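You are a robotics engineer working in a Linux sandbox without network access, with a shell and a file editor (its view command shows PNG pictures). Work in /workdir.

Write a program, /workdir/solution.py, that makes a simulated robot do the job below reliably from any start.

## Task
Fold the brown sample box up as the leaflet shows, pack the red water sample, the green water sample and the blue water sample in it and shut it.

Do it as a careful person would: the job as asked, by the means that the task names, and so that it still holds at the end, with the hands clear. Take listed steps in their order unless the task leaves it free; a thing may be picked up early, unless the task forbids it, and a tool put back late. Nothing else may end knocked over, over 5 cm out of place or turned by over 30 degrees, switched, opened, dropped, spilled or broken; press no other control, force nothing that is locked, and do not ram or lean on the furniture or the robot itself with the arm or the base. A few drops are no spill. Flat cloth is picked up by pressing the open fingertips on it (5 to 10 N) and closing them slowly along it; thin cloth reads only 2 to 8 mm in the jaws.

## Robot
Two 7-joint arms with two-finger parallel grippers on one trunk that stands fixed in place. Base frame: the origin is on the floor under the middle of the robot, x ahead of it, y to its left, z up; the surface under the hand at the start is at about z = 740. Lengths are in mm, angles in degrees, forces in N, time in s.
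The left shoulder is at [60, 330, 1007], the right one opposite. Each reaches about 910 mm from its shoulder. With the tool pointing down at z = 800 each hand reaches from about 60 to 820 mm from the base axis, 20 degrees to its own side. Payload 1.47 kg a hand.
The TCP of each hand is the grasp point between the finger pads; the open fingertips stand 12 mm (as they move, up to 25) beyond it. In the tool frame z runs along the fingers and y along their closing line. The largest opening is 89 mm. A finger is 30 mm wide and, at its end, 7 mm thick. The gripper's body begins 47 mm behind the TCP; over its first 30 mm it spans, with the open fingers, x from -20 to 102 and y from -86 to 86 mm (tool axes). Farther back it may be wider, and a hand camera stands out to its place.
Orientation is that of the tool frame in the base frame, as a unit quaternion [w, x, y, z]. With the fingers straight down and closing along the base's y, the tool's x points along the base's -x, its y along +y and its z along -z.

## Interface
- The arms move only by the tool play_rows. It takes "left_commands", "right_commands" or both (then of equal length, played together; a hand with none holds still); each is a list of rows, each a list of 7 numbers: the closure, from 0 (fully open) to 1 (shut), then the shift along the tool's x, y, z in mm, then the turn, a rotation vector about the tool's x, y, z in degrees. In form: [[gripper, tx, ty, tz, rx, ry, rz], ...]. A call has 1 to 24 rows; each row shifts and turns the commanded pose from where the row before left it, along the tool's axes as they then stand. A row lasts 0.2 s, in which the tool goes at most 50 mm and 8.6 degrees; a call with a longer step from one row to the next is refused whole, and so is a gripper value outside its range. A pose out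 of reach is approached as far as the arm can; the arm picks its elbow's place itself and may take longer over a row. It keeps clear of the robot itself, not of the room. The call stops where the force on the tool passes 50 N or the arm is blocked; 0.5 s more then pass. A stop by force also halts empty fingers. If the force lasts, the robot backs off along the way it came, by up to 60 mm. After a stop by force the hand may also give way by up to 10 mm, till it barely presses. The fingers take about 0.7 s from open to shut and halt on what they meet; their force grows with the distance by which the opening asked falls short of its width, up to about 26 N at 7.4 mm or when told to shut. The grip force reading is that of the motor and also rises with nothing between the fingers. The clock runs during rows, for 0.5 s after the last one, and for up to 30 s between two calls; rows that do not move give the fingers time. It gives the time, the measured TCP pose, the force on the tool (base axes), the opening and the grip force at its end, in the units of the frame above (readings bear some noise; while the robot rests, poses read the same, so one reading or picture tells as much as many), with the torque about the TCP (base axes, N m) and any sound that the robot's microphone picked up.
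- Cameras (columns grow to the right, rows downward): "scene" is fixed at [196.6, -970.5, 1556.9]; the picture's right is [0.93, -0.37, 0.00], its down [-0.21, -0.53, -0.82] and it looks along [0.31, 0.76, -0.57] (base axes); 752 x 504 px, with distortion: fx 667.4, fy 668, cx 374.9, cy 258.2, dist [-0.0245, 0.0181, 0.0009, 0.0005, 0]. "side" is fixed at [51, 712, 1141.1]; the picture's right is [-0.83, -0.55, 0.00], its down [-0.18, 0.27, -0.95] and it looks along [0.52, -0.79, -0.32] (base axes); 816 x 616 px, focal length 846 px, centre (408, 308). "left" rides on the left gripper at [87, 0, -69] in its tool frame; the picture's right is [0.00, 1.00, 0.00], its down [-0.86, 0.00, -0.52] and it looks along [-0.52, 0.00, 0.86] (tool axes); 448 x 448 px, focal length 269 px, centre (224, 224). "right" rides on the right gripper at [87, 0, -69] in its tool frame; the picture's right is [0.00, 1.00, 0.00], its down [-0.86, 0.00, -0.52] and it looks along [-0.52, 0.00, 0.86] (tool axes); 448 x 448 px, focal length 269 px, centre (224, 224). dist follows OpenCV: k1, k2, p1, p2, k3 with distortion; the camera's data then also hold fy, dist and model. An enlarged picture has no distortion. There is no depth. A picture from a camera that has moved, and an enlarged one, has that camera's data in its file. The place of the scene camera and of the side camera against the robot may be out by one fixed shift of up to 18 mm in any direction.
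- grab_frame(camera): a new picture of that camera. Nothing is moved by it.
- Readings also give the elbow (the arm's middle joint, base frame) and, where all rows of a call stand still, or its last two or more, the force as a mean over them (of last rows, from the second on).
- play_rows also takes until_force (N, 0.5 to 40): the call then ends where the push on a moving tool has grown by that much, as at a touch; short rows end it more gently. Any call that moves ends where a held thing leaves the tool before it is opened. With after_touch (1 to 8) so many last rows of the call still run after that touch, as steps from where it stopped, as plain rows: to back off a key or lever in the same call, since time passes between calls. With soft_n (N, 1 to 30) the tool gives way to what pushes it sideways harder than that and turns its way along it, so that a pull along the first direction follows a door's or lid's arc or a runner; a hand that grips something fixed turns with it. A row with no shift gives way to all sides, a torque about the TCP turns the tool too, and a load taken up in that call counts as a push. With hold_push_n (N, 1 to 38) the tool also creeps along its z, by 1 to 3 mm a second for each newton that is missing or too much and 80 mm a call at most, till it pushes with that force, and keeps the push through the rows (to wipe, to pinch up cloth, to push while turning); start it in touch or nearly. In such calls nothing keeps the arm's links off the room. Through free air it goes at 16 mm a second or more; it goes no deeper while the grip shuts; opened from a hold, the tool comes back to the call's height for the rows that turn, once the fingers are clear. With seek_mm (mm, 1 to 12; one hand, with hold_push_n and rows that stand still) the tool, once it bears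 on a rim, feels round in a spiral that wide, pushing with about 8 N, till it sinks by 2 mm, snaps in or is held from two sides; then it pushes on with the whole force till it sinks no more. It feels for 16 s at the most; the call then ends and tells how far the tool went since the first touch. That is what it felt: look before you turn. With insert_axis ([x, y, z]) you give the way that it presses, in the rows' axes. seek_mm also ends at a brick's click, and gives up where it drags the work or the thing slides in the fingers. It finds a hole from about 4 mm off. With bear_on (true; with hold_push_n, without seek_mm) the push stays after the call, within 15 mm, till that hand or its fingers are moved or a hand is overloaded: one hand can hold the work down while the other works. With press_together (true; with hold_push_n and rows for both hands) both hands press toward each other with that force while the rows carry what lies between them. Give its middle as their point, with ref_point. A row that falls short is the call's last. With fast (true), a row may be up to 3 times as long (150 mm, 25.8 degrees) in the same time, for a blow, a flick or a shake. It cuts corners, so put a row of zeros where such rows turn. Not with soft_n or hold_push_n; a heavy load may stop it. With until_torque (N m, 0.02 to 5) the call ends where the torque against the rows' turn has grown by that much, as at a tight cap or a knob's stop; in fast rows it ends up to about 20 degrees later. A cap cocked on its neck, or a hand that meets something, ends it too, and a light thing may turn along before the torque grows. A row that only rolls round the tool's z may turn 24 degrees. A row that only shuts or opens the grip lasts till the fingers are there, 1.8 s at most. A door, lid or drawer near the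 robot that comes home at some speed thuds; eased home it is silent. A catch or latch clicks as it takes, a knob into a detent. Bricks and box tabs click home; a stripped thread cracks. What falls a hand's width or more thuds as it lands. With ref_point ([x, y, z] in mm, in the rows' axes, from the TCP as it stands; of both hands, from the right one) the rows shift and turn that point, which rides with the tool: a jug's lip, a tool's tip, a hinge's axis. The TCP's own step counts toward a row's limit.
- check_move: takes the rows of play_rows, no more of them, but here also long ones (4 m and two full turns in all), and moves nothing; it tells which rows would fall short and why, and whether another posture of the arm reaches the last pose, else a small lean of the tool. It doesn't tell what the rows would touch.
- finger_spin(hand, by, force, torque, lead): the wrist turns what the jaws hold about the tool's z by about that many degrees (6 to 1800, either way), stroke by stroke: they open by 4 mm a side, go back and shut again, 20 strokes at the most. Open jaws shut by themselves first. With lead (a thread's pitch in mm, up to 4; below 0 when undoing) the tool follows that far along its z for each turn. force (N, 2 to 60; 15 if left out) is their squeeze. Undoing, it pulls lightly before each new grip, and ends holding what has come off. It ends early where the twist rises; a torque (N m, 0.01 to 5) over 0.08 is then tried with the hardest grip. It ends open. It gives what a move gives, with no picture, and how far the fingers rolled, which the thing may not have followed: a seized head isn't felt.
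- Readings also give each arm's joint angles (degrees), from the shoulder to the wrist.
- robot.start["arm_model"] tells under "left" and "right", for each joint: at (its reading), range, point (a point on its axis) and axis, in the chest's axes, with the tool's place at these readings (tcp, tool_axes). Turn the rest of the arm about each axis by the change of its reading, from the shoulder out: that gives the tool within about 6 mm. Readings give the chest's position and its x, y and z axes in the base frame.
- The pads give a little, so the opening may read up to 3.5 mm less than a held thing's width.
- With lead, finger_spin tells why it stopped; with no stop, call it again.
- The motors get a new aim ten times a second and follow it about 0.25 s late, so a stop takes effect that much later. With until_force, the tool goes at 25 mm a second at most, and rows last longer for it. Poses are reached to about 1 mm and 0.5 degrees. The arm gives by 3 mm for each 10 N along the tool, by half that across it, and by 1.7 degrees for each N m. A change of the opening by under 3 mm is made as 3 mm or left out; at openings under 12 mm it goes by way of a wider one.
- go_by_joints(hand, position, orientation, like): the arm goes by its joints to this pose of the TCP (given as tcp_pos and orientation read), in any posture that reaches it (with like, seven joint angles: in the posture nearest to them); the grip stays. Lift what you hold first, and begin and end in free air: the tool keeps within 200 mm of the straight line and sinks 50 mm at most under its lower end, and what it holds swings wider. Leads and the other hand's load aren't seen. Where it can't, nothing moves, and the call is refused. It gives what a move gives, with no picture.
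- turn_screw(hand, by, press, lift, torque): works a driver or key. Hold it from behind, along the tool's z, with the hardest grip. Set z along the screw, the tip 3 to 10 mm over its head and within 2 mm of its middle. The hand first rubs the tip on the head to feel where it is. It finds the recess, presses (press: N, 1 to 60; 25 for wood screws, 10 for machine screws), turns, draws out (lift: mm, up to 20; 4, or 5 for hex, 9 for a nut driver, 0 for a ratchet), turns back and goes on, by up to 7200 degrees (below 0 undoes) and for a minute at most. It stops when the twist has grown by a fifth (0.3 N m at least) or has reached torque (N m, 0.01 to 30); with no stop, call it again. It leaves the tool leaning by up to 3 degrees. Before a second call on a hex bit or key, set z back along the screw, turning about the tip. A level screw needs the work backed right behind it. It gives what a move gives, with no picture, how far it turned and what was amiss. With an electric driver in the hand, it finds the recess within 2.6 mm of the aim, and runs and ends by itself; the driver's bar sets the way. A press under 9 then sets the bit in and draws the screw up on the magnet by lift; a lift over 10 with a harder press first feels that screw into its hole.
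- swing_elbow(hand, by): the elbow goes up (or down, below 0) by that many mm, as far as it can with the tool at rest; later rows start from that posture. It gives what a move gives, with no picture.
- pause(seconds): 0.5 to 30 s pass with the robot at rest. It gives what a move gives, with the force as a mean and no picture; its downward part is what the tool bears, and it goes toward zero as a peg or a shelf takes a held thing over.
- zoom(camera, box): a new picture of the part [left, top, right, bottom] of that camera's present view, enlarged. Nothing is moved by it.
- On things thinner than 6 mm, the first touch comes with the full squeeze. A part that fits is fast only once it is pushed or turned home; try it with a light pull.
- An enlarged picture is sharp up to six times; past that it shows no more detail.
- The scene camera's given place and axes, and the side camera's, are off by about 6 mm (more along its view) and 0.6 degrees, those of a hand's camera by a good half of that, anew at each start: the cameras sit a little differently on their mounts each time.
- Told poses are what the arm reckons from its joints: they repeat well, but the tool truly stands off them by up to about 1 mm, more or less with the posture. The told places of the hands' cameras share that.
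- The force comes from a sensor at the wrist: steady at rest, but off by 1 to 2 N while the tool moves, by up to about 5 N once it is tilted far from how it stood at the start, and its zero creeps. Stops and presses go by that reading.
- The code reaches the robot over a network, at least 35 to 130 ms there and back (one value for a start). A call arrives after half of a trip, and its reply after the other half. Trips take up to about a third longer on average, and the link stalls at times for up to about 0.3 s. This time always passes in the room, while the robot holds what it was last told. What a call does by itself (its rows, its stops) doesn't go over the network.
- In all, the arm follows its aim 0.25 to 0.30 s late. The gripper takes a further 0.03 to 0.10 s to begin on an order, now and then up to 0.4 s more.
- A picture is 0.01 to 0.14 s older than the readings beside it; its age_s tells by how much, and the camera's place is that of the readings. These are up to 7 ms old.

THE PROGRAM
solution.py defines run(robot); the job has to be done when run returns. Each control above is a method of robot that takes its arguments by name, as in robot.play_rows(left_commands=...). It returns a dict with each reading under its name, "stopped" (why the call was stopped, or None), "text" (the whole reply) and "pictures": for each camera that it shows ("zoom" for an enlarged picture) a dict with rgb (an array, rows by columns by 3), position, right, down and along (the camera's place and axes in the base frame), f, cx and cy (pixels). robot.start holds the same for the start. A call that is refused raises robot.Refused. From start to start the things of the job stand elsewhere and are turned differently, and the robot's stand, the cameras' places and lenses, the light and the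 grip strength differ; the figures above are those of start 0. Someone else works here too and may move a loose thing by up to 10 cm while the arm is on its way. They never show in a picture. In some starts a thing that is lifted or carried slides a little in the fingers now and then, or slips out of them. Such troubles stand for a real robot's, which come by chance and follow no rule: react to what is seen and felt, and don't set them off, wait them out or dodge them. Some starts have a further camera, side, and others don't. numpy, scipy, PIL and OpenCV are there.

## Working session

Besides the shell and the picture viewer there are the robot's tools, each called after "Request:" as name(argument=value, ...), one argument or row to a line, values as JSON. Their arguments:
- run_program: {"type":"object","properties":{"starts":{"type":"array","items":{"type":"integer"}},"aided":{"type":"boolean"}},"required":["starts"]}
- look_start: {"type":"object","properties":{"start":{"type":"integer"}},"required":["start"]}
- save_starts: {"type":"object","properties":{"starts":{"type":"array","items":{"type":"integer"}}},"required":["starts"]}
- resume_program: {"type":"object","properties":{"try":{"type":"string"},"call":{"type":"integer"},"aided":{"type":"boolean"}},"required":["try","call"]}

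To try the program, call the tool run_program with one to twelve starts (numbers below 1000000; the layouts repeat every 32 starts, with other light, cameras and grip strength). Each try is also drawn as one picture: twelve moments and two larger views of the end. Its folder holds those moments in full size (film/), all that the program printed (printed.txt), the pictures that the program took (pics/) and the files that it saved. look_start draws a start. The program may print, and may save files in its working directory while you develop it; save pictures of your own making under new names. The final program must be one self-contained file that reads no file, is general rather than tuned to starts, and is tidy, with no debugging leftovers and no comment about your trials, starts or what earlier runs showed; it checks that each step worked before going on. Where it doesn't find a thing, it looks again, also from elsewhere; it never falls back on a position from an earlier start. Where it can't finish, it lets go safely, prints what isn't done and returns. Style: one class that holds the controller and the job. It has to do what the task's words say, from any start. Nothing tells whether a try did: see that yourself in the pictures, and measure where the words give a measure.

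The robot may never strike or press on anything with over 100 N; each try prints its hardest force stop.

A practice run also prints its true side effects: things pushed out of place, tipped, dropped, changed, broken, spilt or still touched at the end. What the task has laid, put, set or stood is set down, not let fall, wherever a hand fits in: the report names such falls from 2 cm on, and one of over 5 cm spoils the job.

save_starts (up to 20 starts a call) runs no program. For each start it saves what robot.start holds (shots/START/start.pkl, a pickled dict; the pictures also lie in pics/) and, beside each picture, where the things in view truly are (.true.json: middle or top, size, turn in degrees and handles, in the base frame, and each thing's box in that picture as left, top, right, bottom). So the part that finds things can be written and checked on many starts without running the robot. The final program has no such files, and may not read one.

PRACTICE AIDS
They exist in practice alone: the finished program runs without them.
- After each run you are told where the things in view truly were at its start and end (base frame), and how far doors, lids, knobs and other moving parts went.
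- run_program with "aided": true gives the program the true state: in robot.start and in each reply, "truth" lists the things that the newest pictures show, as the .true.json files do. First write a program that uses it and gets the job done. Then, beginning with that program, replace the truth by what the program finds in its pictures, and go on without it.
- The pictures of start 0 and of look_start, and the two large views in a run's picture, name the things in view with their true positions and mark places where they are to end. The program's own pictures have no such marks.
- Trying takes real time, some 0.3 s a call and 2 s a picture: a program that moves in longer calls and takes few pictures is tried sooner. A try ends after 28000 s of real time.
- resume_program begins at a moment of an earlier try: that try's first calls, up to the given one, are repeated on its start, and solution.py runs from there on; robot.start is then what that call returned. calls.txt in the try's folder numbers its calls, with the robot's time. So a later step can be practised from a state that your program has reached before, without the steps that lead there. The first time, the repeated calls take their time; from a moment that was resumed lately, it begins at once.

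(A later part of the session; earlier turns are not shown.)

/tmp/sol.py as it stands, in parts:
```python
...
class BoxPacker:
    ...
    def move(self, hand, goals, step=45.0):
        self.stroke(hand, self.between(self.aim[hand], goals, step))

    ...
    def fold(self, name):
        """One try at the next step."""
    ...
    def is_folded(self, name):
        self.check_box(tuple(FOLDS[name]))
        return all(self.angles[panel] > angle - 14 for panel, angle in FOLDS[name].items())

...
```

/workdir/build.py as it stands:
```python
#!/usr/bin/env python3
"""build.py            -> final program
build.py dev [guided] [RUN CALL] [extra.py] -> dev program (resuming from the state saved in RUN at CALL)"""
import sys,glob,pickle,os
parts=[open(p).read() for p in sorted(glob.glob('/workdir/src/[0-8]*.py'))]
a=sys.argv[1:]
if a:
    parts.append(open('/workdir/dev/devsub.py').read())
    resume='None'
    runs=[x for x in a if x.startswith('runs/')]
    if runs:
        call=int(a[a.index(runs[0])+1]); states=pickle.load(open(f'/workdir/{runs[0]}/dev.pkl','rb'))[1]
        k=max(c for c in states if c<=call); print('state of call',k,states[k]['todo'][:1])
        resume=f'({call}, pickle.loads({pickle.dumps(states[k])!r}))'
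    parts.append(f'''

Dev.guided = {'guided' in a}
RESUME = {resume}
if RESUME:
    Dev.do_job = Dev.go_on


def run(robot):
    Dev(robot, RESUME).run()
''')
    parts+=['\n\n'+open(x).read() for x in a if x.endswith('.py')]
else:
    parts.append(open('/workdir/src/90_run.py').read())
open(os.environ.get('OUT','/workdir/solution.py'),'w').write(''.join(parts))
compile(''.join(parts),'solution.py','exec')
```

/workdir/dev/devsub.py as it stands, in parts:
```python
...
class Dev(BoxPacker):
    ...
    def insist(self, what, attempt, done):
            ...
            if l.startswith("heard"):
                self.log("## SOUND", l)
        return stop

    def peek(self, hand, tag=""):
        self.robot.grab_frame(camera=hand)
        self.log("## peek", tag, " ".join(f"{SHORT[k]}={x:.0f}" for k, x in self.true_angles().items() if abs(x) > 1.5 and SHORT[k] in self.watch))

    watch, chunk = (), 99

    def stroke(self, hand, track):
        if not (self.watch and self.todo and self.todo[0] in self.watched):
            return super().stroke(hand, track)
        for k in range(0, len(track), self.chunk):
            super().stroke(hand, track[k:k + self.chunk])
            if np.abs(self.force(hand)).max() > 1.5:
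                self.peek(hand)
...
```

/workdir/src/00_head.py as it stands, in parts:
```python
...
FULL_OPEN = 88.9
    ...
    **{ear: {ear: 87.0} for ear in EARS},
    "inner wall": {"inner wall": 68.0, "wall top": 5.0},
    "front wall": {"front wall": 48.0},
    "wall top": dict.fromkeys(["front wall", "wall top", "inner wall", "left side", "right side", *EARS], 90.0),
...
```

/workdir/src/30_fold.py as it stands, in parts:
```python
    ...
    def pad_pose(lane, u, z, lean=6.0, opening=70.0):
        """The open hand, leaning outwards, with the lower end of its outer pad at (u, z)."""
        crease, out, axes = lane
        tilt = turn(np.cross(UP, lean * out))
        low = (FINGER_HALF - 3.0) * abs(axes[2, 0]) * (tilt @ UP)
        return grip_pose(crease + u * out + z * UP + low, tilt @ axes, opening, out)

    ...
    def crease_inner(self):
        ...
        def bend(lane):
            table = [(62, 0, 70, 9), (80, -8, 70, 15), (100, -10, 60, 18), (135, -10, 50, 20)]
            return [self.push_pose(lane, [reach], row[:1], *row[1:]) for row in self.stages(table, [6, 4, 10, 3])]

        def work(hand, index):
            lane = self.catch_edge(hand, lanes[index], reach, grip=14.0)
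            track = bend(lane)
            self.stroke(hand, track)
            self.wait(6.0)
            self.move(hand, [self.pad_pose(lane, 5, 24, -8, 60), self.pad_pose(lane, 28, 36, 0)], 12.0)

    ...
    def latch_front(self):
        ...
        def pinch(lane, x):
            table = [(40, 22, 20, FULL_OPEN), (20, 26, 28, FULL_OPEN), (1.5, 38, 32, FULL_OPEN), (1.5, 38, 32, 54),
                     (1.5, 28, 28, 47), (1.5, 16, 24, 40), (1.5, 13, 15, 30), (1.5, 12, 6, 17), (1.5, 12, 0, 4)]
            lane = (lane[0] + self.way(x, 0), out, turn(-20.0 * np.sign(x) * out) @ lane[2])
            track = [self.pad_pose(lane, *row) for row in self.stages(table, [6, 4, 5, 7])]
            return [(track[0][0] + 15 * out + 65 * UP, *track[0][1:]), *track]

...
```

```bash
cd /workdir && sed -n '/####  fold the wall top/,/####  fold the left wing/p' runs/052_start3/log.txt | grep -v -E "elbows|agreement" | cut -c1-135 | sed -n '5,55p'; echo; sed -n '/####  fold the wall top/,/####  fold the left wing/p' runs/052_start8/log.txt | grep -v -E "elbows|agreement" | cut -c1-135 | sed -n '4,30p'
```

```text
[188 320s]  1 r tip [ 44.6 -81.  120.7] e [-0.4 -0.1  0.5] F [ 0.1 -0.2  0.2] w 88.5 88.9 g 0.0
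[190 320s] ## hover at [441.6 -56.2] -30.8  err [-0.   0.6] 0.5  true Ls=80 Rs=77 Lf=88 Rf=88 Lb=88 Rb=87 A=51 B=6 C=66
[191 321s]  4 l tip [ 0.4 43.5 11.3] e [ 0.3 -1.1  0.1] F [ 0.8  0.7 -0.5] w 0.0 0.0 g 22.7
[191 321s] ## pair 25 right 1 left 21
[192 323s]  5 l tip [ 2.7 43.5  4.7] e [ 2.4 -0.9 -6.5] F [-8.6  1.1 27.5] w 0.0 0.0 g 22.3
[193 324s]  1 r tip [ 43.9 -81.3 106.5] e [-1.  -0.3  0.6] F [0.2 0.  0.3] w 88.5 88.9 g 0.2
[194 325s]  4 r tip [ 44.2 -65.2  41.6] e [-0.7  0.9  0.7] F [0.1 0.1 0.1] w 88.5 88.9 g 0.1
[195 331s] 27 r tip [ 45.1 -60.1  19.7] e [0. 0. 0.] F [ 1.1 -2.7 -0.4] w 18.9 10.5 g 19.0
[195 331s] ## STOP stopped in row 24 (right hand): the held thing left the tool; the commanded pose is now the measured one
[196 332s]  3 r tip [ 45.2 -62.9  18.4] e [0.3 2.9 2.7] F [-0.9  0.   4.3] w 12.2 4.0 g 19.7
[197 334s]  3 l tip [-0.  44.  63.1] e [-1.3 -0.1 -6. ] F [ 0.8  0.  -0.1] w 0.0 0.0 g 22.7
[198 337s]  8 l tip [-47.2 -62.2  65.8] e [ 0.1  0.3 -1. ] F [-0.8 -0.8  0.5] w 0.0 0.0 g 22.5
[199 337s]  1 l tip [-47.4 -63.3  57.7] e [-0.1 -0.8 -0.7] F [-0.7 -0.3  0.3] w 0.0 0.0 g 22.7
[200 339s]  7 l tip [-47.4 -62.6  50.3] e [0. 0. 0.] F [-0.4 -0.6  1.2] w 0.0 0.0 g 22.6
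[201 340s]  2 l tip [-47.2 -62.8  49.6] e [ 0.2 -0.1  3.1] F [-2.2  0.6  5. ] w 0.0 0.0 g 22.7
[202 341s]  2 l tip [-47.  -63.   49.2] e [ 0.4 -0.5  6.2] F [-3.7  1.1 10.5] w 0.0 0.0 g 22.3
[203 342s]  2 l tip [-47.  -63.2  48.8] e [ 0.4 -0.6  9.3] F [-6.3  2.8 16.3] w 0.0 0.0 g 22.3
[204 343s]  2 l tip [-46.7 -63.5  48.8] e [ 0.6 -0.9 12.7] F [-10.2   3.2  22.2] w 0.0 0.0 g 22.6
[205 344s]  2 l tip [-46.3 -64.   48.8] e [ 0.9 -1.3 16.2] F [-11.2   3.7  27. ] w 0.0 0.0 g 22.9
[206 345s]  2 l tip [-45.9 -64.3  48.6] e [ 1.2 -1.7 19.5] F [-14.7   5.3  34.3] w 0.0 0.0 g 22.8
[207 346s]  1 l tip [-45.6 -64.8  48.3] e [ 1.6 -2.2 20.9] F [-15.7   5.9  36.2] w 0.0 0.0 g 23.0
[208 347s]  1 r tip [ 46.9 -62.4  18.2] e [-0.   2.2  1.2] F [ 0.1 -0.2  0.2] w 24.5 24.0 g 0.1
[209 348s]  2 l tip [-46.4 -62.9  50.2] e [ 1.1 -0.4  2.9] F [ 0.4 -0.8  3.4] w 0.0 0.0 g 22.7
[210 350s]  1 l tip [-48.  -62.3  72.5] e [-0.5  0.2  0.8] F [-0.5 -0.7  0.3] w 0.0 0.0 g 22.6
[210 350s]  2 r tip [ 48.  -62.4  74.6] e [0.9 2.2 1.1] F [ 0.3 -0.1 -0.1] w 24.8 24.0 g 1.1
[211 352s]  7 l tip [-122.1  276.4  305.6] e [ 0.9 -1.5  2.7] F [-0.1 -0.4  0. ] w 88.9 88.9 g 0.2
[211 352s]  5 r tip [ 72.1 -49.  303.3] e [ 0.5 -0.6  0.4] F [ 0.5 -0.2  0.1] w 88.9 88.9 g 0.1
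[212 353s]  1 l tip [-122.1  278.6  302.5] e [ 1.   0.8 -0.4] F [-0.2 -0.3  0.4] w 88.9 88.9 g 0.1
[212 353s]  1 r tip [ 71.9 -49.1 303. ] e [ 0.3 -0.7  0.1] F [ 0.1 -0.   0.2] w 88.9 88.9 g 0.0
[214 353s] ## check at [450.7 -69. ] -34.6 A=93 B=90 C=90 Ls=82 Rs=85 Lb=96 Rb=90 Lf=90 Rf=89 err [0.3 0. ] 0.5  true Ls=81 Rs=83 Lf=87
[215 356s]  6 l tip [ 0.5 47.2 80.2] e [ 0.5  2.4 -3. ] F [ 0.5  0.3 -0.7] w 0.0 0.0 g 22.6
[215 356s]  6 r tip [ 45.1 -81.7 106.2] e [ 0.1 -0.6  0.2] F [0.1 0.3 0.5] w 88.9 88.9 g 0.1
[216 357s]  1 l tip [ 0.3 45.  84.3] e [0.2 0.4 1. ] F [ 0.8  0.3 -0.5] w 0.0 0.0 g 22.7
[216 357s]  1 r tip [ 45.1 -81.6 106.3] e [ 0.1 -0.5  0.3] F [0.2 0.1 0.2] w 88.9 88.9 g 0.0
[218 357s] ## hover at [450.3 -68.7] -34.7  err [-0.1  0.3] 0.4  true Ls=81 Rs=83 Lf=87 Rf=87 Lb=87 Rb=87 A=52 B=36 C=72
[219 358s]  3 l tip [ 1.7 45.2 12.6] e [1.6 0.6 1.5] F [ 0.8  0.3 -0.5] w 0.0 0.0 g 23.0
[219 358s] ## pair 25 right 1 left 21
[220 360s]  5 l tip [ 3.9 45.3  4.7] e [ 3.7  0.8 -6.5] F [-9.8  0.9 29.3] w 0.0 0.0 g 22.5
[221 360s]  1 r tip [ 44.9 -81.1 106.6] e [-0.1 -0.   0.6] F [0.1 0.3 0.1] w 88.9 88.9 g 0.1
[222 362s]  4 r tip [ 44.7 -65.9  41.5] e [-0.3  0.2  0.5] F [0.  0.1 0. ] w 88.9 88.9 g 0.1
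[224 369s] 27 r tip [ 46.1 -56.9  27.2] e [ 1.   8.6 11.5] F [-2.2  6.9 15.9] w 24.8 4.0 g 25.5
[225 370s]  3 l tip [-0.8 44.1 62.9] e [-2.8 -0.9 -6.1] F [ 0.6  0.4 -0.2] w 0.0 0.0 g 21.7
[226 372s]  5 l tip [-43.2 -71.9  67.8] e [-0.  -0.3 -0.7] F [-0.2 -0.  -0.2] w 0.0 0.0 g 22.5
[227 373s]  1 l tip [-42.6 -71.4  60.4] e [ 0.6  0.2 -0.8] F [-0.2 -0.1  0.1] w 0.0 0.0 g 23.3
[228 374s]  7 l tip [-42.8 -71.   53.9] e [0. 0. 0.] F [-0.3  0.3  0.7] w 0.0 0.0 g 21.8
[229 375s]  2 l tip [-42.4 -71.3  53.6] e [ 0.4 -0.2  3.4] F [-1.9  0.3  4.9] w 0.0 0.0 g 21.6
[230 376s]  2 l tip [-42.1 -71.1  53.3] e [ 0.6 -0.   6.6] F [-3.7  0.1 10.1] w 0.0 0.0 g 22.1
[231 377s]  2 l tip [-42.  -71.3  53.1] e [ 0.8 -0.2  9.9] F [-7.4  1.  17.4] w 0.0 0.0 g 22.4
[232 378s]  2 l tip [-41.8 -71.5  53. ] e [ 0.9 -0.5 13.3] F [-9.1  2.4 22.6] w 0.0 0.0 g 22.1
[233 379s]  2 l tip [-41.6 -71.8  53.2] e [ 1.1 -0.7 17. ] F [-11.2   1.5  27.7] w 0.0 0.0 g 22.1
[234 380s]  2 l tip [-41.3 -72.   53.1] e [ 1.3 -0.9 20.4] F [-12.7   2.5  32.7] w 0.0 0.0 g 21.2

[193 361s]  1 l tip [-45.  -80.2 122. ] e [ 0.   0.9 -0.4] F [-0.1  0.6  0.2] w 88.9 88.9 g 0.1
[193 361s]  1 r tip [  0.9  43.9 103.6] e [ 0.8  0.5 -0.3] F [-1.6 -0.7  0.3] w 0.0 0.0 g 22.8
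[195 361s] ## hover at [480.8 -60.7] -61.0  err [0.8 0.1] -0.3  true Ls=76 Rs=76 Lf=88 Rf=89 Lb=86 Rb=90 A=52 B=6 C=61
[196 363s]  4 r tip [ 1.3 43.6  8.4] e [ 1.3  0.3 -0.7] F [-1.1 -0.6  0.4] w 0.0 0.0 g 22.5
[196 363s] ## pair 25 left 0 right 19
[197 365s]  5 r tip [ 1.  45.6  3. ] e [ 1.   2.3 -6.1] F [ 0.1 -9.8 28.9] w 0.0 0.0 g 22.9
[198 366s]  1 l tip [-45.2 -81.1 106.6] e [-0.2  0.   0.5] F [0.3 0.4 0. ] w 88.9 88.9 g 0.0
[199 367s]  4 l tip [-44.8 -66.   41.9] e [0.2 0.2 0.8] F [-0.   0.6  0.1] w 88.9 88.9 g 0.1
[201 374s] 27 l tip [-44.2 -55.2  25.4] e [ 0.9 10.   8.3] F [-3.   8.8 14.2] w 42.7 4.0 g 27.8
[202 376s]  3 r tip [ 0.4 42.1 60.1] e [-0.2 -2.5 -6.6] F [-1.2 -0.7  0.5] w 0.0 0.0 g 22.9
[203 378s]  6 r tip [ 49.7 -64.9  71.1] e [-0.9  0.5  0.9] F [-2.  -0.6  0.5] w 0.0 0.0 g 22.9
[204 379s]  1 r tip [ 50.8 -65.   62.3] e [0.2 0.5 1. ] F [-1.7 -0.1  0.1] w 0.0 0.0 g 22.7
[205 380s]  7 r tip [ 50.1 -64.9  53.3] e [0. 0. 0.] F [-1.4  0.2  0.9] w 0.0 0.0 g 22.6
[206 382s]  2 r tip [ 50.3 -64.9  52.1] e [0.3 0.1 2.4] F [-1.4 -1.5  6.3] w 0.0 0.0 g 22.4
[207 383s]  2 r tip [ 50.2 -64.3  51. ] e [0.2 0.7 4.8] F [-2.3 -1.1 11.2] w 0.0 0.0 g 22.3
[208 384s]  2 r tip [ 50.3 -64.4  50.7] e [0.3 0.7 7.9] F [-2.  -2.9 18.6] w 0.0 0.0 g 22.6
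[209 385s]  2 r tip [ 50.4 -64.1  50.7] e [ 0.3  1.  11.4] F [-1.8 -4.5 25.6] w 0.0 0.0 g 22.7
[210 386s]  2 r tip [ 50.3 -63.7  50.4] e [ 0.3  1.6 14.5] F [-1.5 -5.7 32.4] w 0.0 0.0 g 22.5
[211 387s]  2 r tip [ 50.2 -63.4  49.9] e [ 0.2  1.8 16.3] F [-1.  -6.2 37.5] w 0.0 0.0 g 22.7
[212 388s]  1 r tip [ 50.3 -63.2  49.8] e [ 0.2  2.  17. ] F [-0.9 -6.9 40.2] w 0.0 0.0 g 22.4
[213 389s]  1 l tip [-41.4 -57.5  28.3] e [1.4 2.4 3.6] F [ 1.  -2.1 -8.2] w 42.7 24.0 g 27.4
[214 390s]  2 r tip [ 51.7 -63.7  54.1] e [1.7 1.1 1.6] F [-0.9  2.5  2. ] w 0.0 0.0 g 22.2
[215 391s]  2 l tip [-41.8 -55.6  80.3] e [0.8 4.  5.6] F [ 1.2 -1.5 -4.9] w 40.2 24.0 g 23.7
[215 391s]  1 r tip [ 49.6 -63.9  78.9] e [-0.4  1.   3.7] F [-2.3  2.3  5.7] w 0.0 0.0 g 22.7
[216 394s] 11 l tip [-210.3  170.9  301.1] e [-5.   2.2 -1.9] F [-0.5  0.3  0.2] w 88.9 88.9 g 0.2
[216 394s]  5 r tip [127.8 -15.6 299.6] e [ 1.1 -0.1 -3.4] F [-0.5 -0.5  0.5] w 88.9 88.9 g 0.0
[217 395s]  1 l tip [-205.3  168.5  301.7] e [ 0.3 -0.4 -1.3] F [ 0.   0.  -0.1] w 88.9 88.9 g 0.2
```

```bash
cd /workdir && python3 - <<'EOF'
p='/workdir/src/30_fold.py'; s=open(p).read()
s=s.replace("(100, -10, 60, 18), (135, -10, 50, 20)]","(100, -10, 60, 18), (135, -10, 50, 20), (160, 0, 50, 16)]")
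s=s.replace("self.move(hand, [self.pad_pose(lane, 5, 24, -8, 60), self.pad_pose(lane, 28, 36, 0)], 12.0)","self.move(hand, [track[-6], self.pad_pose(lane, 5, 24, -8, 60), self.pad_pose(lane, 24, 36, 0)], 12.0)")
s=s.replace('''(20, 26, 28, FULL_OPEN), (1.5, 38, 32, FULL_OPEN), (1.5, 38, 32, 54),
                     (1.5, 28, 28, 47), (1.5, 16, 24, 40), (1.5, 13, 15, 30), (1.5, 12, 6, 17), (1.5, 12, 0, 4)]''','''(20, 26, 28, FULL_OPEN), (1.5, 38, 36, FULL_OPEN), (1.5, 38, 36, 42),
                     (1.5, 30, 30, 40), (1.5, 18, 24, 35), (1.5, 13, 15, 27), (1.5, 12, 6, 16), (1.5, 12, 0, 2)]''')
open(p,'w').write(s)
p='/workdir/src/00_head.py'; s=open(p).read()
s=s.replace('{"inner wall": 68.0, "wall top": 5.0}','{"inner wall": 76.0, "wall top": 9.0}').replace('{"front wall": 48.0}','{"front wall": 51.0}')
open(p,'w').write(s)
p='/workdir/dev/devsub.py'; s=open(p).read()
s=s.replace('''        self.robot.grab_frame(camera=hand)
''','''        self.robot.grab_frame(camera=self.peek_with or hand)
''').replace("watch, chunk = (), 99","watch, chunk, peek_with = (), 99, None")
open(p,'w').write(s)
EOF
cat > exp/front.py <<'EOF'
Dev.watch, Dev.chunk, Dev.watched = ("A", "B", "C", "Ls", "Rs"), 3, ("wall top",)
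def _go(self):
    self.todo = [t for t in self.todo[:self.todo.index("wall top") + 1] if "back ear" not in t]
    while self.todo:
        name = self.todo[0]
        if len(self.todo) == 6:
            self.insist("slide the box", self.make_way, lambda: True)
        self.insist(f"fold the {name}", lambda: self.fold(name), lambda: self.is_folded(name) or name == "wall top")
        self.todo.pop(0)
Dev.go_on = _go
if RESUME:
    Dev.do_job = _go
EOF
python3 build.py dev guided exp/front.py
```

```text
(no output)
```

Request:
run_program(
  starts=[1,3,6,9],
  aided=true,
)

```text
start 1: the program ran to its end; ended at 286 s after 194 calls; force stops 0; side effects: none; picture: runs/053_start1/film.png
truly, at the start (base frame, mm): brown sample box middle [582.0, -13.0, 741.0], turned -136.0 degrees; red water sample middle [575.0, -259.0, 754.0], turned 62.0 degrees; brown sample box inside top [583.0, -15.0, 743.0], turned -136.0 degrees; green water sample middle [386.0, -76.0, 754.0], turned -108.0 degrees; blue water sample middle [616.0, 219.0, 754.0], turned 132.0 degrees; brown sample box right lid wing middle [635.0, -203.0, 741.0], turned to 0.0 degrees (shut 90.0, open 0.0); brown sample box right back ear middle [568.0, -148.0, 741.0], turned to 0.0 degrees (shut 90.0, open 0.0); brown sample box left front ear middle [594.0, 123.0, 741.0], turned to -0.0 degrees (shut 90.0, open 0.0); brown sample box inner wall middle [487.0, 86.0, 741.0], turned to 0.0 degrees (shut 90.0, open 0.0); brown sample box wall top middle [503.0, 68.0, 741.0], turned to -0.0 degrees (shut 90.0, open 0.0); brown sample box lid middle [701.0, -137.0, 741.0], turned to -0.0 degrees (shut 90.0, open 0.0); brown sample box front wall middle [521.0, 50.0, 741.0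], turned to -0.0 degrees (shut 90.0, open 0.0); brown sample box lid flap middle [755.0, -193.0, 741.0], turned to 0.0 degrees (shut 90.0, open 0.0); brown sample box right side middle [508.0, -85.0, 741.0], turned to 0.0 degrees (shut 90.0, open 0.0); brown sample box back wall middle [643.0, -77.0, 741.0], turned to -0.0 degrees (shut 90.0, open 0.0); brown sample box left side middle [656.0, 58.0, 741.0], turned to 0.0 degrees (shut 90.0, open 0.0)
truly, at the end (base frame, mm): brown sample box middle [589.0, 1.0, 741.0], turned -138.0 degrees; red water sample middle [575.0, -259.0, 754.0], turned 62.0 degrees; brown sample box inside top [591.0, 0.0, 743.0], turned -138.0 degrees; green water sample middle [386.0, -76.0, 754.0], turned -108.0 degrees; blue water sample middle [616.0, 219.0, 754.0], turned 132.0 degrees
truly, parts that move: brown sample box right lid wing turns from 90 (shut) to 0 (open) degrees: 0 at the start, 0 to 0.1 on the way, 0.1 at the end; brown sample box right back ear turns from 90 (shut) to 0 (open) degrees: 0 at the start, -5.4 to 0.1 on the way, -0.8 at the end; brown sample box left front ear turns from 90 (shut) to 0 (open) degrees: -0 at the start, -3.2 to 168 on the way, 85.7 at the end; brown sample box inner wall turns from 90 (shut) to 0 (open) degrees: 0 at the start, 0 to 140.7 on the way, 82.4 at the end; brown sample box wall top turns from 90 (shut) to 0 (open) degrees: -0 at the start, -0 to 59.8 on the way, 31.7 at the end; brown sample box lid turns from 90 (shut) to 0 (open) degrees: -0 at the start, -0.4 to 0.1 on the way, -0.1 at the end; brown sample box front wall turns from 90 (shut) to 0 (open) degrees: -0 at the start, -0.1 to 92.8 on the way, 51.9 at the end; brown sample box lid flap turns from 90 (shut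) to 0 (open) degrees: 0 at the start, 0 to 0.1 on the way, 0.1 at the end
The box is folded, packed and shut.

start 3: the program ran to its end; ended at 369 s after 234 calls; force stops 1, the hardest at 58 N; side effects: none; picture: runs/053_start3/film.png
truly, at the start (base frame, mm): brown sample box middle [411.0, -29.0, 741.0], turned -90.0 degrees; red water sample middle [525.0, -215.0, 754.0], turned 37.0 degrees; brown sample box inside top [412.0, -29.0, 743.0], turned -90.0 degrees; green water sample middle [722.0, -172.0, 754.0], turned 161.0 degrees; blue water sample middle [650.0, 210.0, 754.0], turned 4.0 degrees; brown sample box right side middle [411.0, -132.0, 741.0], turned to 0.0 degrees (shut 90.0, open 0.0); brown sample box right back ear middle [498.0, -132.0, 741.0], turned to 0.0 degrees (shut 90.0, open 0.0); brown sample box right front ear middle [320.0, -132.0, 741.0], turned to -0.0 degrees (shut 90.0, open 0.0); brown sample box left side middle [411.0, 74.0, 741.0], turned to 0.0 degrees (shut 90.0, open 0.0); brown sample box left front ear middle [320.0, 74.0, 741.0], turned to -0.0 degrees (shut 90.0, open 0.0); brown sample box right lid wing middle [585.0, -122.0, 741.0], turned to 0.0 degrees (shut 90.0, open 0.0); brown sample box left back ear middle [498.0, 74.0, 741.0], turned to 0.0 degrees (shut 90.0, open 0.0); brown sample box front wall middle [322.0, -29.0, 741.0], turned to -0.0 degrees (shut 90.0, open 0.0); brown sample box back wall middle [499.0, -29.0, 741.0], turned to -0.0 degrees (shut 90.0, open 0.0); brown sample box wall top middle [298.0, -29.0, 741.0], turned to -0.0 degrees (shut 90.0, open 0.0); brown sample box inner wall middle [273.0, -29.0, 741.0], turned to -0.0 degrees (shut 90.0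, open 0.0)
truly, at the end (base frame, mm): brown sample box middle [489.0, -61.0, 741.0], turned -61.0 degrees; red water sample middle [525.0, -215.0, 754.0], turned 37.0 degrees; brown sample box inside top [490.0, -60.0, 743.0], turned -61.0 degrees; green water sample middle [722.0, -172.0, 754.0], turned 161.0 degrees; blue water sample middle [650.0, 210.0, 754.0], turned 4.0 degrees; brown sample box right front ear middle [460.0, -145.0, 768.0], turned to 85.9 degrees (shut 90.0, open 0.0); brown sample box inner wall middle [419.0, -99.0, 795.0], turned to 80.8 degrees (shut 90.0, open 0.0); brown sample box wall top middle [406.0, -106.0, 779.0], turned to 7.6 degrees (shut 90.0, open 0.0); brown sample box front wall middle [419.0, -99.0, 759.0], turned to 53.1 degrees (shut 90.0, open 0.0); brown sample box right side middle [530.0, -137.0, 763.0], turned to 77.3 degrees (shut 90.0, open 0.0)
truly, parts that move: brown sample box right side turns from 90 (shut) to 0 (open) degrees: 0 at the start, 0 to 137.2 on the way, 77.3 at the end; brown sample box right back ear turns from 90 (shut) to 0 (open) degrees: 0 at the start, -5.8 to 0.1 on the way, -1.2 at the end; brown sample box right front ear turns from 90 (shut) to 0 (open) degrees: -0 at the start, -5.8 to 167.2 on the way, 85.9 at the end; brown sample box left side turns from 90 (shut) to 0 (open) degrees: 0 at the start, 0 to 137.8 on the way, 77.8 at the end; brown sample box left front ear turns from 90 (shut) to 0 (open) degrees: -0 at the start, -7.2 to 171.1 on the way, 87.8 at the end; brown sample box right lid wing turns from 90 (shut) to 0 (open) degrees: 0 at the start, 0 to 1.2 on the way, 1.2 at the end; brown sample box left back ear turns from 90 (shut) to 0 (open) degrees: 0 at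 the start, -7.2 to 0 on the way, -0.6 at the end; brown sample box front wall turns from 90 (shut) to 0 (open) degrees: -0 at the start, -0.1 to 94.9 on the way, 53.1 at the end
While trying to fold the inner wall: the hands cannot both reach the inner wall.
While trying to fold the inner wall: the hands cannot both reach the inner wall.
While trying to fold the wall top: the left hand is blocked.
The box is folded, packed and shut.

start 6: the program ran to its end; ended at 425 s after 269 calls; force stops 1, the hardest at 52 N; side effects: none; picture: runs/053_start6/film.png
truly, at the start (base frame, mm): brown sample box middle [490.0, -6.0, 741.0], turned -122.0 degrees; red water sample middle [330.0, -158.0, 754.0], turned 178.0 degrees; brown sample box inside top [491.0, -7.0, 743.0], turned -122.0 degrees; green water sample middle [420.0, -204.0, 754.0], turned -119.0 degrees; blue water sample middle [568.0, 173.0, 754.0], turned 49.0 degrees; brown sample box left front ear middle [469.0, 129.0, 741.0], turned to -0.0 degrees (shut 90.0, open 0.0); brown sample box front wall middle [415.0, 41.0, 741.0], turned to -0.0 degrees (shut 90.0, open 0.0); brown sample box wall top middle [394.0, 55.0, 741.0], turned to -0.0 degrees (shut 90.0, open 0.0); brown sample box inner wall middle [373.0, 68.0, 741.0], turned to -0.0 degrees (shut 90.0, open 0.0); brown sample box left side middle [545.0, 81.0, 741.0], turned to 0.0 degrees (shut 90.0, open 0.0); brown sample box right side middle [434.0, -93.0, 741.0], turned to 0.0 degrees (shut 90.0, open 0.0); brown sample box right back ear middle [508.0, -140.0, 741.0], turned to 0.0 degrees (shut 90.0, open 0.0); brown sample box right front ear middle [358.0, -44.0, 741.0], turned to -0.0 degrees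 (shut 90.0, open 0.0); brown sample box left back ear middle [619.0, 34.0, 741.0], turned to 0.0 degrees (shut 90.0, open 0.0); brown sample box right lid wing middle [586.0, -178.0, 741.0], turned to 0.0 degrees (shut 90.0, open 0.0); brown sample box back wall middle [564.0, -53.0, 741.0], turned to -0.0 degrees (shut 90.0, open 0.0)
truly, at the end (base frame, mm): brown sample box middle [547.0, -5.0, 741.0], turned -121.0 degrees; red water sample middle [330.0, -158.0, 754.0], turned 178.0 degrees; brown sample box inside top [549.0, -6.0, 743.0], turned -121.0 degrees; green water sample middle [420.0, -204.0, 754.0], turned -119.0 degrees; blue water sample middle [601.0, 233.0, 754.0], turned 0.0 degrees
truly, parts that move: brown sample box left front ear turns from 90 (shut) to 0 (open) degrees: -0 at the start, -4.4 to 172 on the way, 89.6 at the end; brown sample box front wall turns from 90 (shut) to 0 (open) degrees: -0 at the start, -0.1 to 96.9 on the way, 54.8 at the end; brown sample box wall top turns from 90 (shut) to 0 (open) degrees: -0 at the start, -0 to 19.8 on the way, 7.6 at the end; brown sample box inner wall turns from 90 (shut) to 0 (open) degrees: -0 at the start, -0 to 139.1 on the way, 78.6 at the end; brown sample box left side turns from 90 (shut) to 0 (open) degrees: 0 at the start, 0 to 136.5 on the way, 75 at the end; brown sample box right side turns from 90 (shut) to 0 (open) degrees: 0 at the start, 0 to 136.4 on the way, 77.4 at the end; brown sample box right back ear turns from 90 (shut) to 0 (open) degrees: 0 at the start, -4.1 to 0.1 on the way, -0.9 at the end; brown sample box right front ear turns from 90 (shut) to 0 (open) degrees: -0 at the start, -4.2 to 171.7 on the way, 88.4 at the end
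While trying to fold the inner wall: the hands cannot both reach the inner wall.
While trying to fold the inner wall: the hands cannot both reach the inner wall.
While trying to fold the inner wall: the hands cannot both reach the inner wall.
While trying to fold the wall top: the left hand is blocked.
The box is folded, packed and shut.

start 9: the program ran to its end; ended at 347 s after 223 calls; force stops 0; side effects: none; picture: runs/053_start9/film.png
truly, at the start (base frame, mm): brown sample box middle [584.0, 28.0, 741.0], turned -120.0 degrees; red water sample middle [480.0, -119.0, 754.0], turned 104.0 degrees; brown sample box inside top [586.0, 28.0, 743.0], turned -120.0 degrees; green water sample middle [604.0, -197.0, 754.0], turned -8.0 degrees; blue water sample middle [747.0, 159.0, 754.0], turned -120.0 degrees; brown sample box right side middle [532.0, -61.0, 741.0], turned to 0.0 degrees (shut 90.0, open 0.0); brown sample box right front ear middle [454.0, -15.0, 741.0], turned to -0.0 degrees (shut 90.0, open 0.0); brown sample box right back ear middle [608.0, -105.0, 741.0], turned to 0.0 degrees (shut 90.0, open 0.0); brown sample box inner wall middle [465.0, 98.0, 741.0], turned to -0.0 degrees (shut 90.0, open 0.0); brown sample box wall top middle [486.0, 85.0, 741.0], turned to -0.0 degrees (shut 90.0, open 0.0); brown sample box left front ear middle [558.0, 163.0, 741.0], turned to -0.0 degrees (shut 90.0, open 0.0); brown sample box front wall middle [508.0, 73.0, 741.0], turned to -0.0 degrees (shut 90.0, open 0.0); brown sample box right lid wing middle [688.0, -139.0, 741.0], turned to 0.0 degrees (shut 90.0, open 0.0); brown sample box back wall middle [660.0, -16.0, 741.0], turned to -0.0 degrees (shut 90.0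, open 0.0); brown sample box left side middle [636.0, 118.0, 741.0], turned to 0.0 degrees (shut 90.0, open 0.0); brown sample box lid middle [732.0, -58.0, 741.0], turned to -0.0 degrees (shut 90.0, open 0.0)
truly, at the end (base frame, mm): brown sample box middle [618.0, 12.0, 742.0], turned -149.0 degrees; red water sample middle [377.0, -24.0, 754.0], turned 90.0 degrees; brown sample box inside top [618.0, 11.0, 743.0], turned -149.0 degrees; green water sample middle [665.0, 233.0, 754.0], turned 0.0 degrees; blue water sample middle [747.0, 159.0, 754.0], turned -120.0 degrees
truly, parts that move: brown sample box right side turns from 90 (shut) to 0 (open) degrees: 0 at the start, 0 to 135.9 on the way, 83 at the end; brown sample box right front ear turns from 90 (shut) to 0 (open) degrees: -0 at the start, -3.1 to 172 on the way, 86 at the end; brown sample box right back ear turns from 90 (shut) to 0 (open) degrees: 0 at the start, -3.1 to 0.2 on the way, -1 at the end; brown sample box inner wall turns from 90 (shut) to 0 (open) degrees: -0 at the start, -0 to 141.9 on the way, 81.1 at the end; brown sample box wall top turns from 90 (shut) to 0 (open) degrees: -0 at the start, -0 to 70.5 on the way, 34 at the end; brown sample box left front ear turns from 90 (shut) to 0 (open) degrees: -0 at the start, -4 to 166.7 on the way, 84.6 at the end; brown sample box front wall turns from 90 (shut) to 0 (open) degrees: -0 at the start, -0.1 to 91.7 on the way, 52.5 at the end; brown sample box right lid wing turns from 90 (shut) to 0 (open) degrees: 0 at the start, 0 to 0.3 on the way, 0.3 at the end
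The box is folded, packed and shut.
```

```bash
cd /workdir; f(){ sed -n '/####  fold the wall top/,$p' runs/$1/log.txt | grep -v -E "elbows|agreement" | sed -E 's/^\[([0-9]+) [0-9]+s\]/\1/' | awk '/peek/{sub(/.*peek/,""); printf "   |%s",$0; next}{printf "\n%s",substr($0,1,125)}' ; }; f 053_start1 | sed -n '4,36p'; echo; f 053_start3 | sed -n '5,22p'
```

```text
143  6 r tip [ 0.9 36.8 96.9] e [0.7 0.9 0.5] F [0.2 0.6 1.4] w 0.0 0.0 g 17.6
145 ## hover at [599.6 -13.1] -134.9  err [3.  0.1] 0.8  true Ls=76 Rs=76 Lf=87 Rf=87 A=52 B=7 C=79
146  3 r tip [ 0.3 36.1 11.9] e [0.3 0.2 0.2] F [0.3 0.1 0.6] w 0.0 0.0 g 17.4
146 ## pair 25 left 2 right 16
147  5 r tip [-2.4 37.4  6.7] e [-2.3  1.3 -4.9] F [ 9.3 -3.9 26.8] w 0.0 0.0 g 16.7
148  1 l tip [-44.  -81.7 106.5] e [ 1.1 -0.5  0.5] F [-0.4  0.1  0.7] w 88.9 88.9 g 0.0
149  3 l tip [-44.6 -70.3  58.1] e [ 0.5 -0.4  0.8] F [-0.2  0.2  0.5] w 88.9 88.9 g 0.0
150  1 l tip [-44.6 -66.2  41.6] e [ 0.5 -0.   0.6] F [-0.1 -0.1  0.6] w 88.9 88.9 g 0.0
151  3 l tip [-44.9 -53.7  48.6] e [ 0.1 -0.4  0.4] F [-0.2 -0.1  0.5] w 88.9 88.9 g 0.2
152  3 l tip [-44.8 -43.   58.3] e [ 0.3 -1.2 -0.6] F [-1.3 -1.3 -0.6] w 88.9 88.9 g 0.3   |  Ls=76 Rs=76 A=71 B=7 C=79
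154  3 l tip [-45.  -37.8  66. ] e [ 0.  -0.5  0.6] F [-0.9 -1.6  0.9] w 82.4 82.2 g 0.9   |  Ls=76 Rs=76 A=88 B=7 C=79
156  3 l tip [-45.  -45.9  60.6] e [ 0.1 -0.6  0.9] F [-1.  -1.6  1.4] w 62.4 62.1 g 1.3   |  Ls=76 Rs=76 A=88 B=7 C=79
158  3 l tip [-45.  -53.7  54.5] e [ 0.3 -0.2  0.9] F [-0.8 -1.5  1.7] w 42.4 42.0 g 1.1   |  Ls=76 Rs=76 A=88 B=7 C=79
160  3 l tip [-44.5 -51.3  43.2] e [0.8 1.6 4.5] F [ 0.7 -1.1  6.8] w 39.3 38.3 g 2.6   |  Ls=77 Rs=77 A=91 B=6 C=88
162  3 l tip [-44.8 -51.7  38.1] e [ 0.5  2.8 13.2] F [ 2.7 -4.2 19. ] w 35.1 31.0 g 8.6   |  Ls=80 Rs=80 A=91 B=8 C=102
164  3 l tip [-44.2 -51.6  37. ] e [ 1.3  8.1 19.7] F [ 3.4  0.1 24.9] w 31.7 16.0 g 19.7   |  Ls=81 Rs=81 A=90 B=15 C=106
166  3 l tip [-44.2 -53.   35. ] e [ 1.  13.  19.2] F [ 1.1 12.3 19.2] w 29.1 2.0 g 19.3   |  Ls=82 Rs=82 A=89 B=18 C=111
168  1 l tip [-44.3 -54.5  31.5] e [ 0.9 11.7 15.8] F [-0.3 12.4 14.5] w 26.8 2.0 g 18.7   |  Ls=83 Rs=83 A=89 B=22 C=115
170  3 r tip [ 0.8 35.5 56.5] e [  2.  -1. -12.] F [0.5 0.2 0.8] w 0.0 0.0 g 17.5
171  6 r tip [ 46.5 -68.5  88.8] e [-0.2  0.1  0.7] F [0.7 1.1 1.1] w 0.0 0.0 g 17.0
172  3 r tip [ 46.6 -68.2  67. ] e [-0.   0.4 -0.4] F [0.8 1.  1.4] w 0.0 0.0 g 17.2
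173  7 r tip [ 46.5 -67.   58.6] e [0. 0. 0.] F [0.9 1.1 1.8] w 0.0 0.0 g 17.3
174  2 r tip [ 46.2 -67.4  58.1] e [-0.2 -0.4  3.1] F [1.3 1.7 5.8] w 0.0 0.0 g 17.5   |  Ls=88 Rs=88 A=91 B=59 C=121
176  2 r tip [ 46.1 -65.5  54.2] e [-0.3  1.6  2.7] F [1.4 3.5 4.9] w 0.0 0.0 g 17.1   |  Ls=88 Rs=88 A=91 B=59 C=120
178  2 r tip [ 45.4 -64.9  51.6] e [-1.   2.1  3.5] F [1.6 4.3 6.4] w 0.0 0.0 g 17.7   |  Ls=88 Rs=88 A=91 B=59 C=120
180  2 r tip [ 45.2 -64.   50. ] e [-1.1  2.9  5.4] F [0.9 4.9 7.8] w 0.0 0.0 g 17.2   |  Ls=88 Rs=88 A=91 B=59 C=120
182  2 r tip [ 44.9 -63.2  47.7] e [-1.3  3.7  6.6] F [0.9 5.5 8.8] w 0.0 0.0 g 17.7   |  Ls=88 Rs=88 A=91 B=60 C=120
184  2 r tip [ 44.8 -61.9  45.3] e [-1.4  5.   7.7] F [ 1.8  7.  10.7] w 0.0 0.0 g 17.5   |  Ls=88 Rs=88 A=91 B=60 C=120
186  2 r tip [ 44.7 -62.   45.2] e [-1.5  5.  11. ] F [ 4.9  5.7 17.1] w 0.0 0.0 g 17.3   |  Ls=88 Rs=88 A=91 B=60 C=120
188  1 l tip [-43.8 -65.6  24. ] e [1.1 1.2 4.6] F [ 0.4 -0.   1.5] w 24.7 24.0 g 0.5
189  2 r tip [ 46.8 -68.3  54.6] e [ 0.3 -1.3  0.6] F [0.6 1.1 1. ] w 0.0 0.0 g 17.4
190  2 l tip [-43.9 -66.3  77.4] e [0.9 0.5 4. ] F [-0.1 -0.3 -0.2] w 24.7 24.0 g 1.0
190  1 r tip [ 46.6 -67.7  93.5] e [ 0.2 -0.6  1.2] F [0.9 1.2 1.3] w 0.0 0.0 g 16.9

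204 ## hover at [477.9 -65.9] -60.7  err [-1.1  0.9] -0.1  true Ls=67 Rs=77 Lf=88 Rf=86 A=50 B=6 C=73
205  3 r tip [-1.3 43.   8.7] e [-1.3 -0.4 -0.3] F [-0.2  0.3  0.5] w 0.0 0.0 g 22.7
205 ## pair 25 left 0 right 19
206  5 r tip [-1.2 45.1  2.8] e [-1.3  1.7 -6.2] F [  0.8 -10.1  28.6] w 0.0 0.0 g 22.3
207  1 l tip [-45.4 -82.1 106.9] e [-0.5 -1.   0.9] F [-0.  -1.   0.4] w 88.9 88.9 g 0.0
208  3 l tip [-45.  -70.5  58.5] e [-0.  -0.6  1.2] F [-0.  -1.   0.4] w 88.9 88.9 g 0.1
209  1 l tip [-45.  -66.2  42.3] e [-0.  -0.1  1.3] F [-0.1 -1.1  0.2] w 88.9 88.9 g 0.0
210  3 l tip [-46.2 -53.8  47.9] e [-1.3 -0.4 -0.3] F [-0.6 -1.5  0.2] w 88.9 88.9 g 0.1   |  Ls=67 Rs=77 A=49 B=6 C=73
212  3 l tip [-45.2 -41.9  58.8] e [-0.2 -0.1 -0.3] F [-0.5 -2.3 -0.7] w 88.9 88.9 g 0.2   |  Ls=67 Rs=77 A=68 B=6 C=73
214  3 l tip [-45.1 -37.8  64.9] e [-0.2 -0.6 -0.5] F [-0.5 -3.2 -1. ] w 82.2 82.2 g 0.5   |  Ls=68 Rs=77 A=83 B=6 C=72
216  3 l tip [-45.3 -46.3  59.5] e [-0.3 -0.9 -0.1] F [ 0.4 -3.2  0.7] w 62.3 62.1 g 0.6   |  Ls=69 Rs=77 A=82 B=6 C=71
218  3 l tip [-45.4 -54.1  54.2] e [-0.5 -0.6  0.5] F [-0.8 -1.8  2.3] w 42.0 42.0 g 1.6   |  Ls=71 Rs=77 A=83 B=6 C=74
220  3 l tip [-44.4 -46.8  50.2] e [ 0.7  5.8 11. ] F [-7.1  4.1 22.5] w 41.3 38.3 g 10.9   |  Ls=73 Rs=77 A=91 B=5 C=76
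222  3 l tip [-43.6 -43.8  48.1] e [ 1.6 10.  22.6] F [-15.    8.   43.7] w 38.1 31.0 g 23.6   |  Ls=76 Rs=76 A=95 B=4 C=81
224  3 l tip [-42.  -42.2  51.4] e [0. 0. 0.] F [-0.2 -3.9  5.7] w 26.9 16.0 g 12.2
224 ## STOP stopped in row 3 (left hand): the force on the tool passed its limit at 58 N (the readings are from after the sto
224 ## TROUBLE the left hand is blocked
225  1 l tip [-41.8 -45.   53.3] e [ 0.6 -2.4  0.9] F [-0.3 -2.4  0.8] w 41.3 40.9 g 0.6
```

```bash
cd /workdir; ls runs/010* | head; grep -l "side" runs/0[0-2]*/printed.txt | head -30; grep -h -E "side[^a-z]*1[4-6][0-9]|s=1[4-6][0-9]" runs/0[0-3]*/printed.txt | cut -c1-220 | head -12; for s in 1 2 3 5 6 8; do echo == $s; grep -E "## check" runs/052_start$s/log.txt | sed -E 's/.*true//' | grep -v "A=" | head -9 | awk '{printf "%s,%s | ", $1,$2}'; echo; done
```

```text
runs/003_start6/printed.txt
runs/006_start3/printed.txt
runs/009_start3/printed.txt
runs/011_start3/printed.txt
runs/011_start35/printed.txt
runs/011_start67/printed.txt
runs/012_start35/printed.txt
runs/012_start67/printed.txt
runs/013_start67/printed.txt
runs/014_start67/printed.txt
runs/018_start3/printed.txt
runs/019_start3/printed.txt
runs/020_start3/printed.txt
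runs/021_start3/printed.txt
runs/022_start3/printed.txt
held box [414.0, -52.0, 741.0] -88.0 0 {'Lback ear': -26.5, 'Lfront ear': -26.5, 'Lside': 147.0}
held box [414.0, -52.0, 741.0] -88.0 0 {'Lback ear': -51.0, 'Lfront ear': -51.1, 'Lside': 154.0}
held box [414.0, -52.0, 741.0] -88.0 0 {'Lback ear': -78.9, 'Lfront ear': -78.8, 'Lside': 161.3}
held box [415.0, -53.0, 741.0] -89.0 0 {'Lback ear': -78.9, 'Lfront ear': -78.9, 'Lside': 161.5}
== 1
, | Ls=81, | Ls=81, | Ls=81,Rs=81 | Ls=76,Rs=81 | Ls=76,Rs=76 | Ls=81,Rs=76 | Ls=76,Rs=76 | Ls=76,Rs=73 | 
== 2
Ls=82, | Ls=82, | Ls=82,Rs=81 | Ls=75,Rs=81 | Ls=75,Rs=76 | Ls=67,Rs=76 | Ls=67,Rs=76 | Ls=67,Rs=76 | 
== 3
Ls=82, | Ls=82, | Ls=64, | Ls=64,Rs=82 | Ls=75,Rs=82 | Ls=75,Rs=77 | Ls=75,Rs=77 | Ls=75,Rs=78 | Ls=81,Rs=78 | 
== 5
Ls=82, | Ls=82, | Ls=81,Rs=82 | Ls=76,Rs=82 | Ls=76,Rs=76 | Ls=76,Rs=76 | Ls=76,Rs=74 | Ls=76,Rs=74 | 
== 6
Ls=81, | Ls=81, | Ls=64, | Ls=64,Rs=82 | Ls=64,Rs=82 | Ls=64,Rs=76 | Ls=64,Rs=76 | Ls=67,Rs=76 | Ls=67,Rs=66 | 
== 8
Ls=81, | Ls=81, | Ls=81,Rs=82 | Ls=76,Rs=82 | Ls=76,Rs=76 | Ls=76,Rs=76 | Ls=76,Rs=76 | Ls=76,Rs=76 | ls: cannot access 'runs/010*': No such file or directory
```

```bash
cd /workdir && for s in 3 6 2; do echo == $s; grep -E "##" runs/052_start$s/log.txt | sed -n '3,/inner wall/p' | grep -v -E "carr|grip" | sed -E 's/ at \[.*true//; s/^\[([0-9]+) [0-9]+s\] #+/\1/' | cut -c1-80 | tr '\n' ';'; echo; done; sed -n '/####  fold the right side/,/####  fold the left back/p' runs/052_start3/log.txt | grep -v -E "elbows|agreement" | cut -c1-135 | head -16
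```

```text
== 3
12  fold the left side;15 hover ;16 pair 30 left 1 right 83;36 check Ls=82;36  slide the box;36 drag [410.1 -29.4 -89.7] -> [440. -60. -30.] [];41 check Ls=82;41 hover Ls=82;50 check Ls=64;50  fold the right side;53 hover Ls=64;54 pair 30 right 0 left 20;72 check Ls=64 Rs=82;72  fold the left back ear;76 hover Ls=64 Rs=82;77 pair 30 left 1 right 47;86 check Ls=75 Rs=82 Lb=88;86  fold the right back ear;89 hover Ls=75 Rs=82 Lb=88;90 pair 30 right 0 left 45;100 check Ls=75 Rs=77 Lb=88 Rb=87;100  fold the left front ear;105 hover Ls=75 Rs=77 Lb=88 Rb=87;106 pair 27 left 1 right 7;115 check Ls=75 Rs=77 Lf=88 Lb=88 Rb=87;115  fold the right front ear;119 hover Ls=75 Rs=77 Lf=88 Lb=88 Rb=87;120 pair 21 right 0 left 5;130 check Ls=75 Rs=78 Lf=88 Rf=88 Lb=88 Rb=87;130  fold the inner wall;
== 6
9  fold the left side;12 hover ;13 pair 30 left 1 right 11;33 check Ls=81;33  slide the box;33 drag [ 490.3   -6.1 -122.3] -> [ 440.  -30. -180.] ['red', 'green'];69 check Ls=81;69 hover Ls=81;79 check Ls=64;79  fold the right side;99 hover Ls=64;100 pair 30 right 0 left 20;118 check Ls=64 Rs=82;118  fold the left back ear;123 hover Ls=64 Rs=82;124 pair 30 left 1 right 27;133 check Ls=64 Rs=82 Lb=89;133  fold the right back ear;136 hover Ls=64 Rs=82 Lb=89;137 pair 30 right 1 left 47;146 check Ls=64 Rs=76 Lb=89 Rb=86;146  fold the left front ear;152 check Ls=64 Rs=76 Lb=89 Rb=86;152 hover Ls=64 Rs=76 Lb=89 Rb=86;153 pair 30 left 1 right 7;162 check Ls=67 Rs=76 Lf=90 Lb=89 Rb=86;162  fold the right front ear;166 hover Ls=67 Rs=76 Lf=90 Lb=89 Rb=86;167 pair 30 left 1 right 7;176 check Ls=67 Rs=66 Lf=89 Rf=90 Lb=89 Rb=86;176  fold the inner wall;
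== 2
10  fold the left side;13 hover ;14 pair 30 left 1 right 83;34 check Ls=82;34  slide the box;34 drag [374.9 -27.  -85.2] -> [380. -30.   0.] ['blue'];50 hover Ls=82;60 check Ls=82;60  fold the right side;64 hover Ls=82;65 pair 30 right 1 left 20;84 check Ls=82 Rs=81;84  fold the left back ear;87 hover Ls=82 Rs=81;88 pair 28 right 0 left 9;98 check Ls=75 Rs=81 Lb=89;98  fold the right back ear;101 hover Ls=75 Rs=81 Lb=89;102 pair 30 left 0 right 47;111 check Ls=75 Rs=76 Lb=88 Rb=86;111  fold the left front ear;116 hover Ls=75 Rs=76 Lb=88 Rb=86;117 pair 14 right 0 left 24;127 check Ls=67 Rs=76 Lf=90 Lb=88 Rb=86;127  fold the right front ear;130 hover Ls=67 Rs=76 Lf=90 Lb=88 Rb=86;131 pair 30 right 0 left 12;140 check Ls=67 Rs=76 Lf=90 Rf=88 Lb=88 Rb=86;140  fold the inner wall;
[50 94s] ####  fold the right side
[51 97s]  5 l tip [-33.4   0.6  77.6] e [0.1 0.6 0.4] F [ 0.4  0.3 -0.4] w 0.0 0.0 g 22.6
[51 97s]  6 r tip [97.4  0.  73.6] e [ 0.7  0.1 -0.4] F [ 0.1 -0.  -0.3] w 69.6 70.0 g 0.1
[53 97s] ## hover at [410.  -25.1] -89.5  err [-1.6  0.5] 0.2  true Ls=64
[54 99s]  3 l tip [-33.5  -0.2  16. ] e [ 0.  -0.2 -0.3] F [ 0.2  0.3 -0.6] w 0.0 0.0 g 22.5
[54 99s] ## pair 30 right 0 left 20
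[55 100s]  5 l tip [-33.3   1.1  12. ] e [ 0.   1.  -4.4] F [-5.8 -6.4 28.2] w 0.0 0.0 g 21.7
[56 101s]  3 r tip [96.7 -0.2  7.9] e [-0.  -0.1 -0.7] F [ 0.1  0.2 -0.2] w 69.6 70.0 g 0.1
[57 102s]  1 r tip [96.5 -0.2  8.4] e [-0.2 -0.2 -0.2] F [ 0.   0.1 -0.1] w 69.6 70.0 g 0.1
[58 104s]  5 r tip [95.7 -0.2  4. ] e [0. 0. 0.] F [ 0.3  0.3 -0.3] w 69.6 70.0 g 0.0
[59 105s]  4 r tip [90.5 -0.1  3.9] e [ 5.2 -0.1 -0.1] F [ 8.6 -0.4  2.6] w 71.0 70.0 g 5.1
[60 107s]  9 r tip [78.   0.  32.8] e [ 7.1 -0.  -0.2] F [12.  -1.6  5.4] w 72.4 70.0 g 7.4
[61 109s]  3 r tip [101.9  -0.9  37.5] e [-0.  -0.9 -0.5] F [-0.2  0.6  0. ] w 69.6 70.0 g 0.0
[62 110s]  4 r tip [97.7 -0.5 11.6] e [ 0.7 -0.6  0.3] F [ 0.1  0.2 -0.2] w 69.6 70.0 g 0.1
[63 111s]  3 r tip [88.2 -0.2 10.9] e [ 1.3 -0.2 -0.6] F [3.  0.1 0.4] w 70.0 70.0 g 1.6
[64 115s] 18 r tip [45.  -0.3 26.5] e [ 2.1 -0.4  2.3] F [ 5.8 -2.2  6.2] w 30.8 30.0 g 2.8
```

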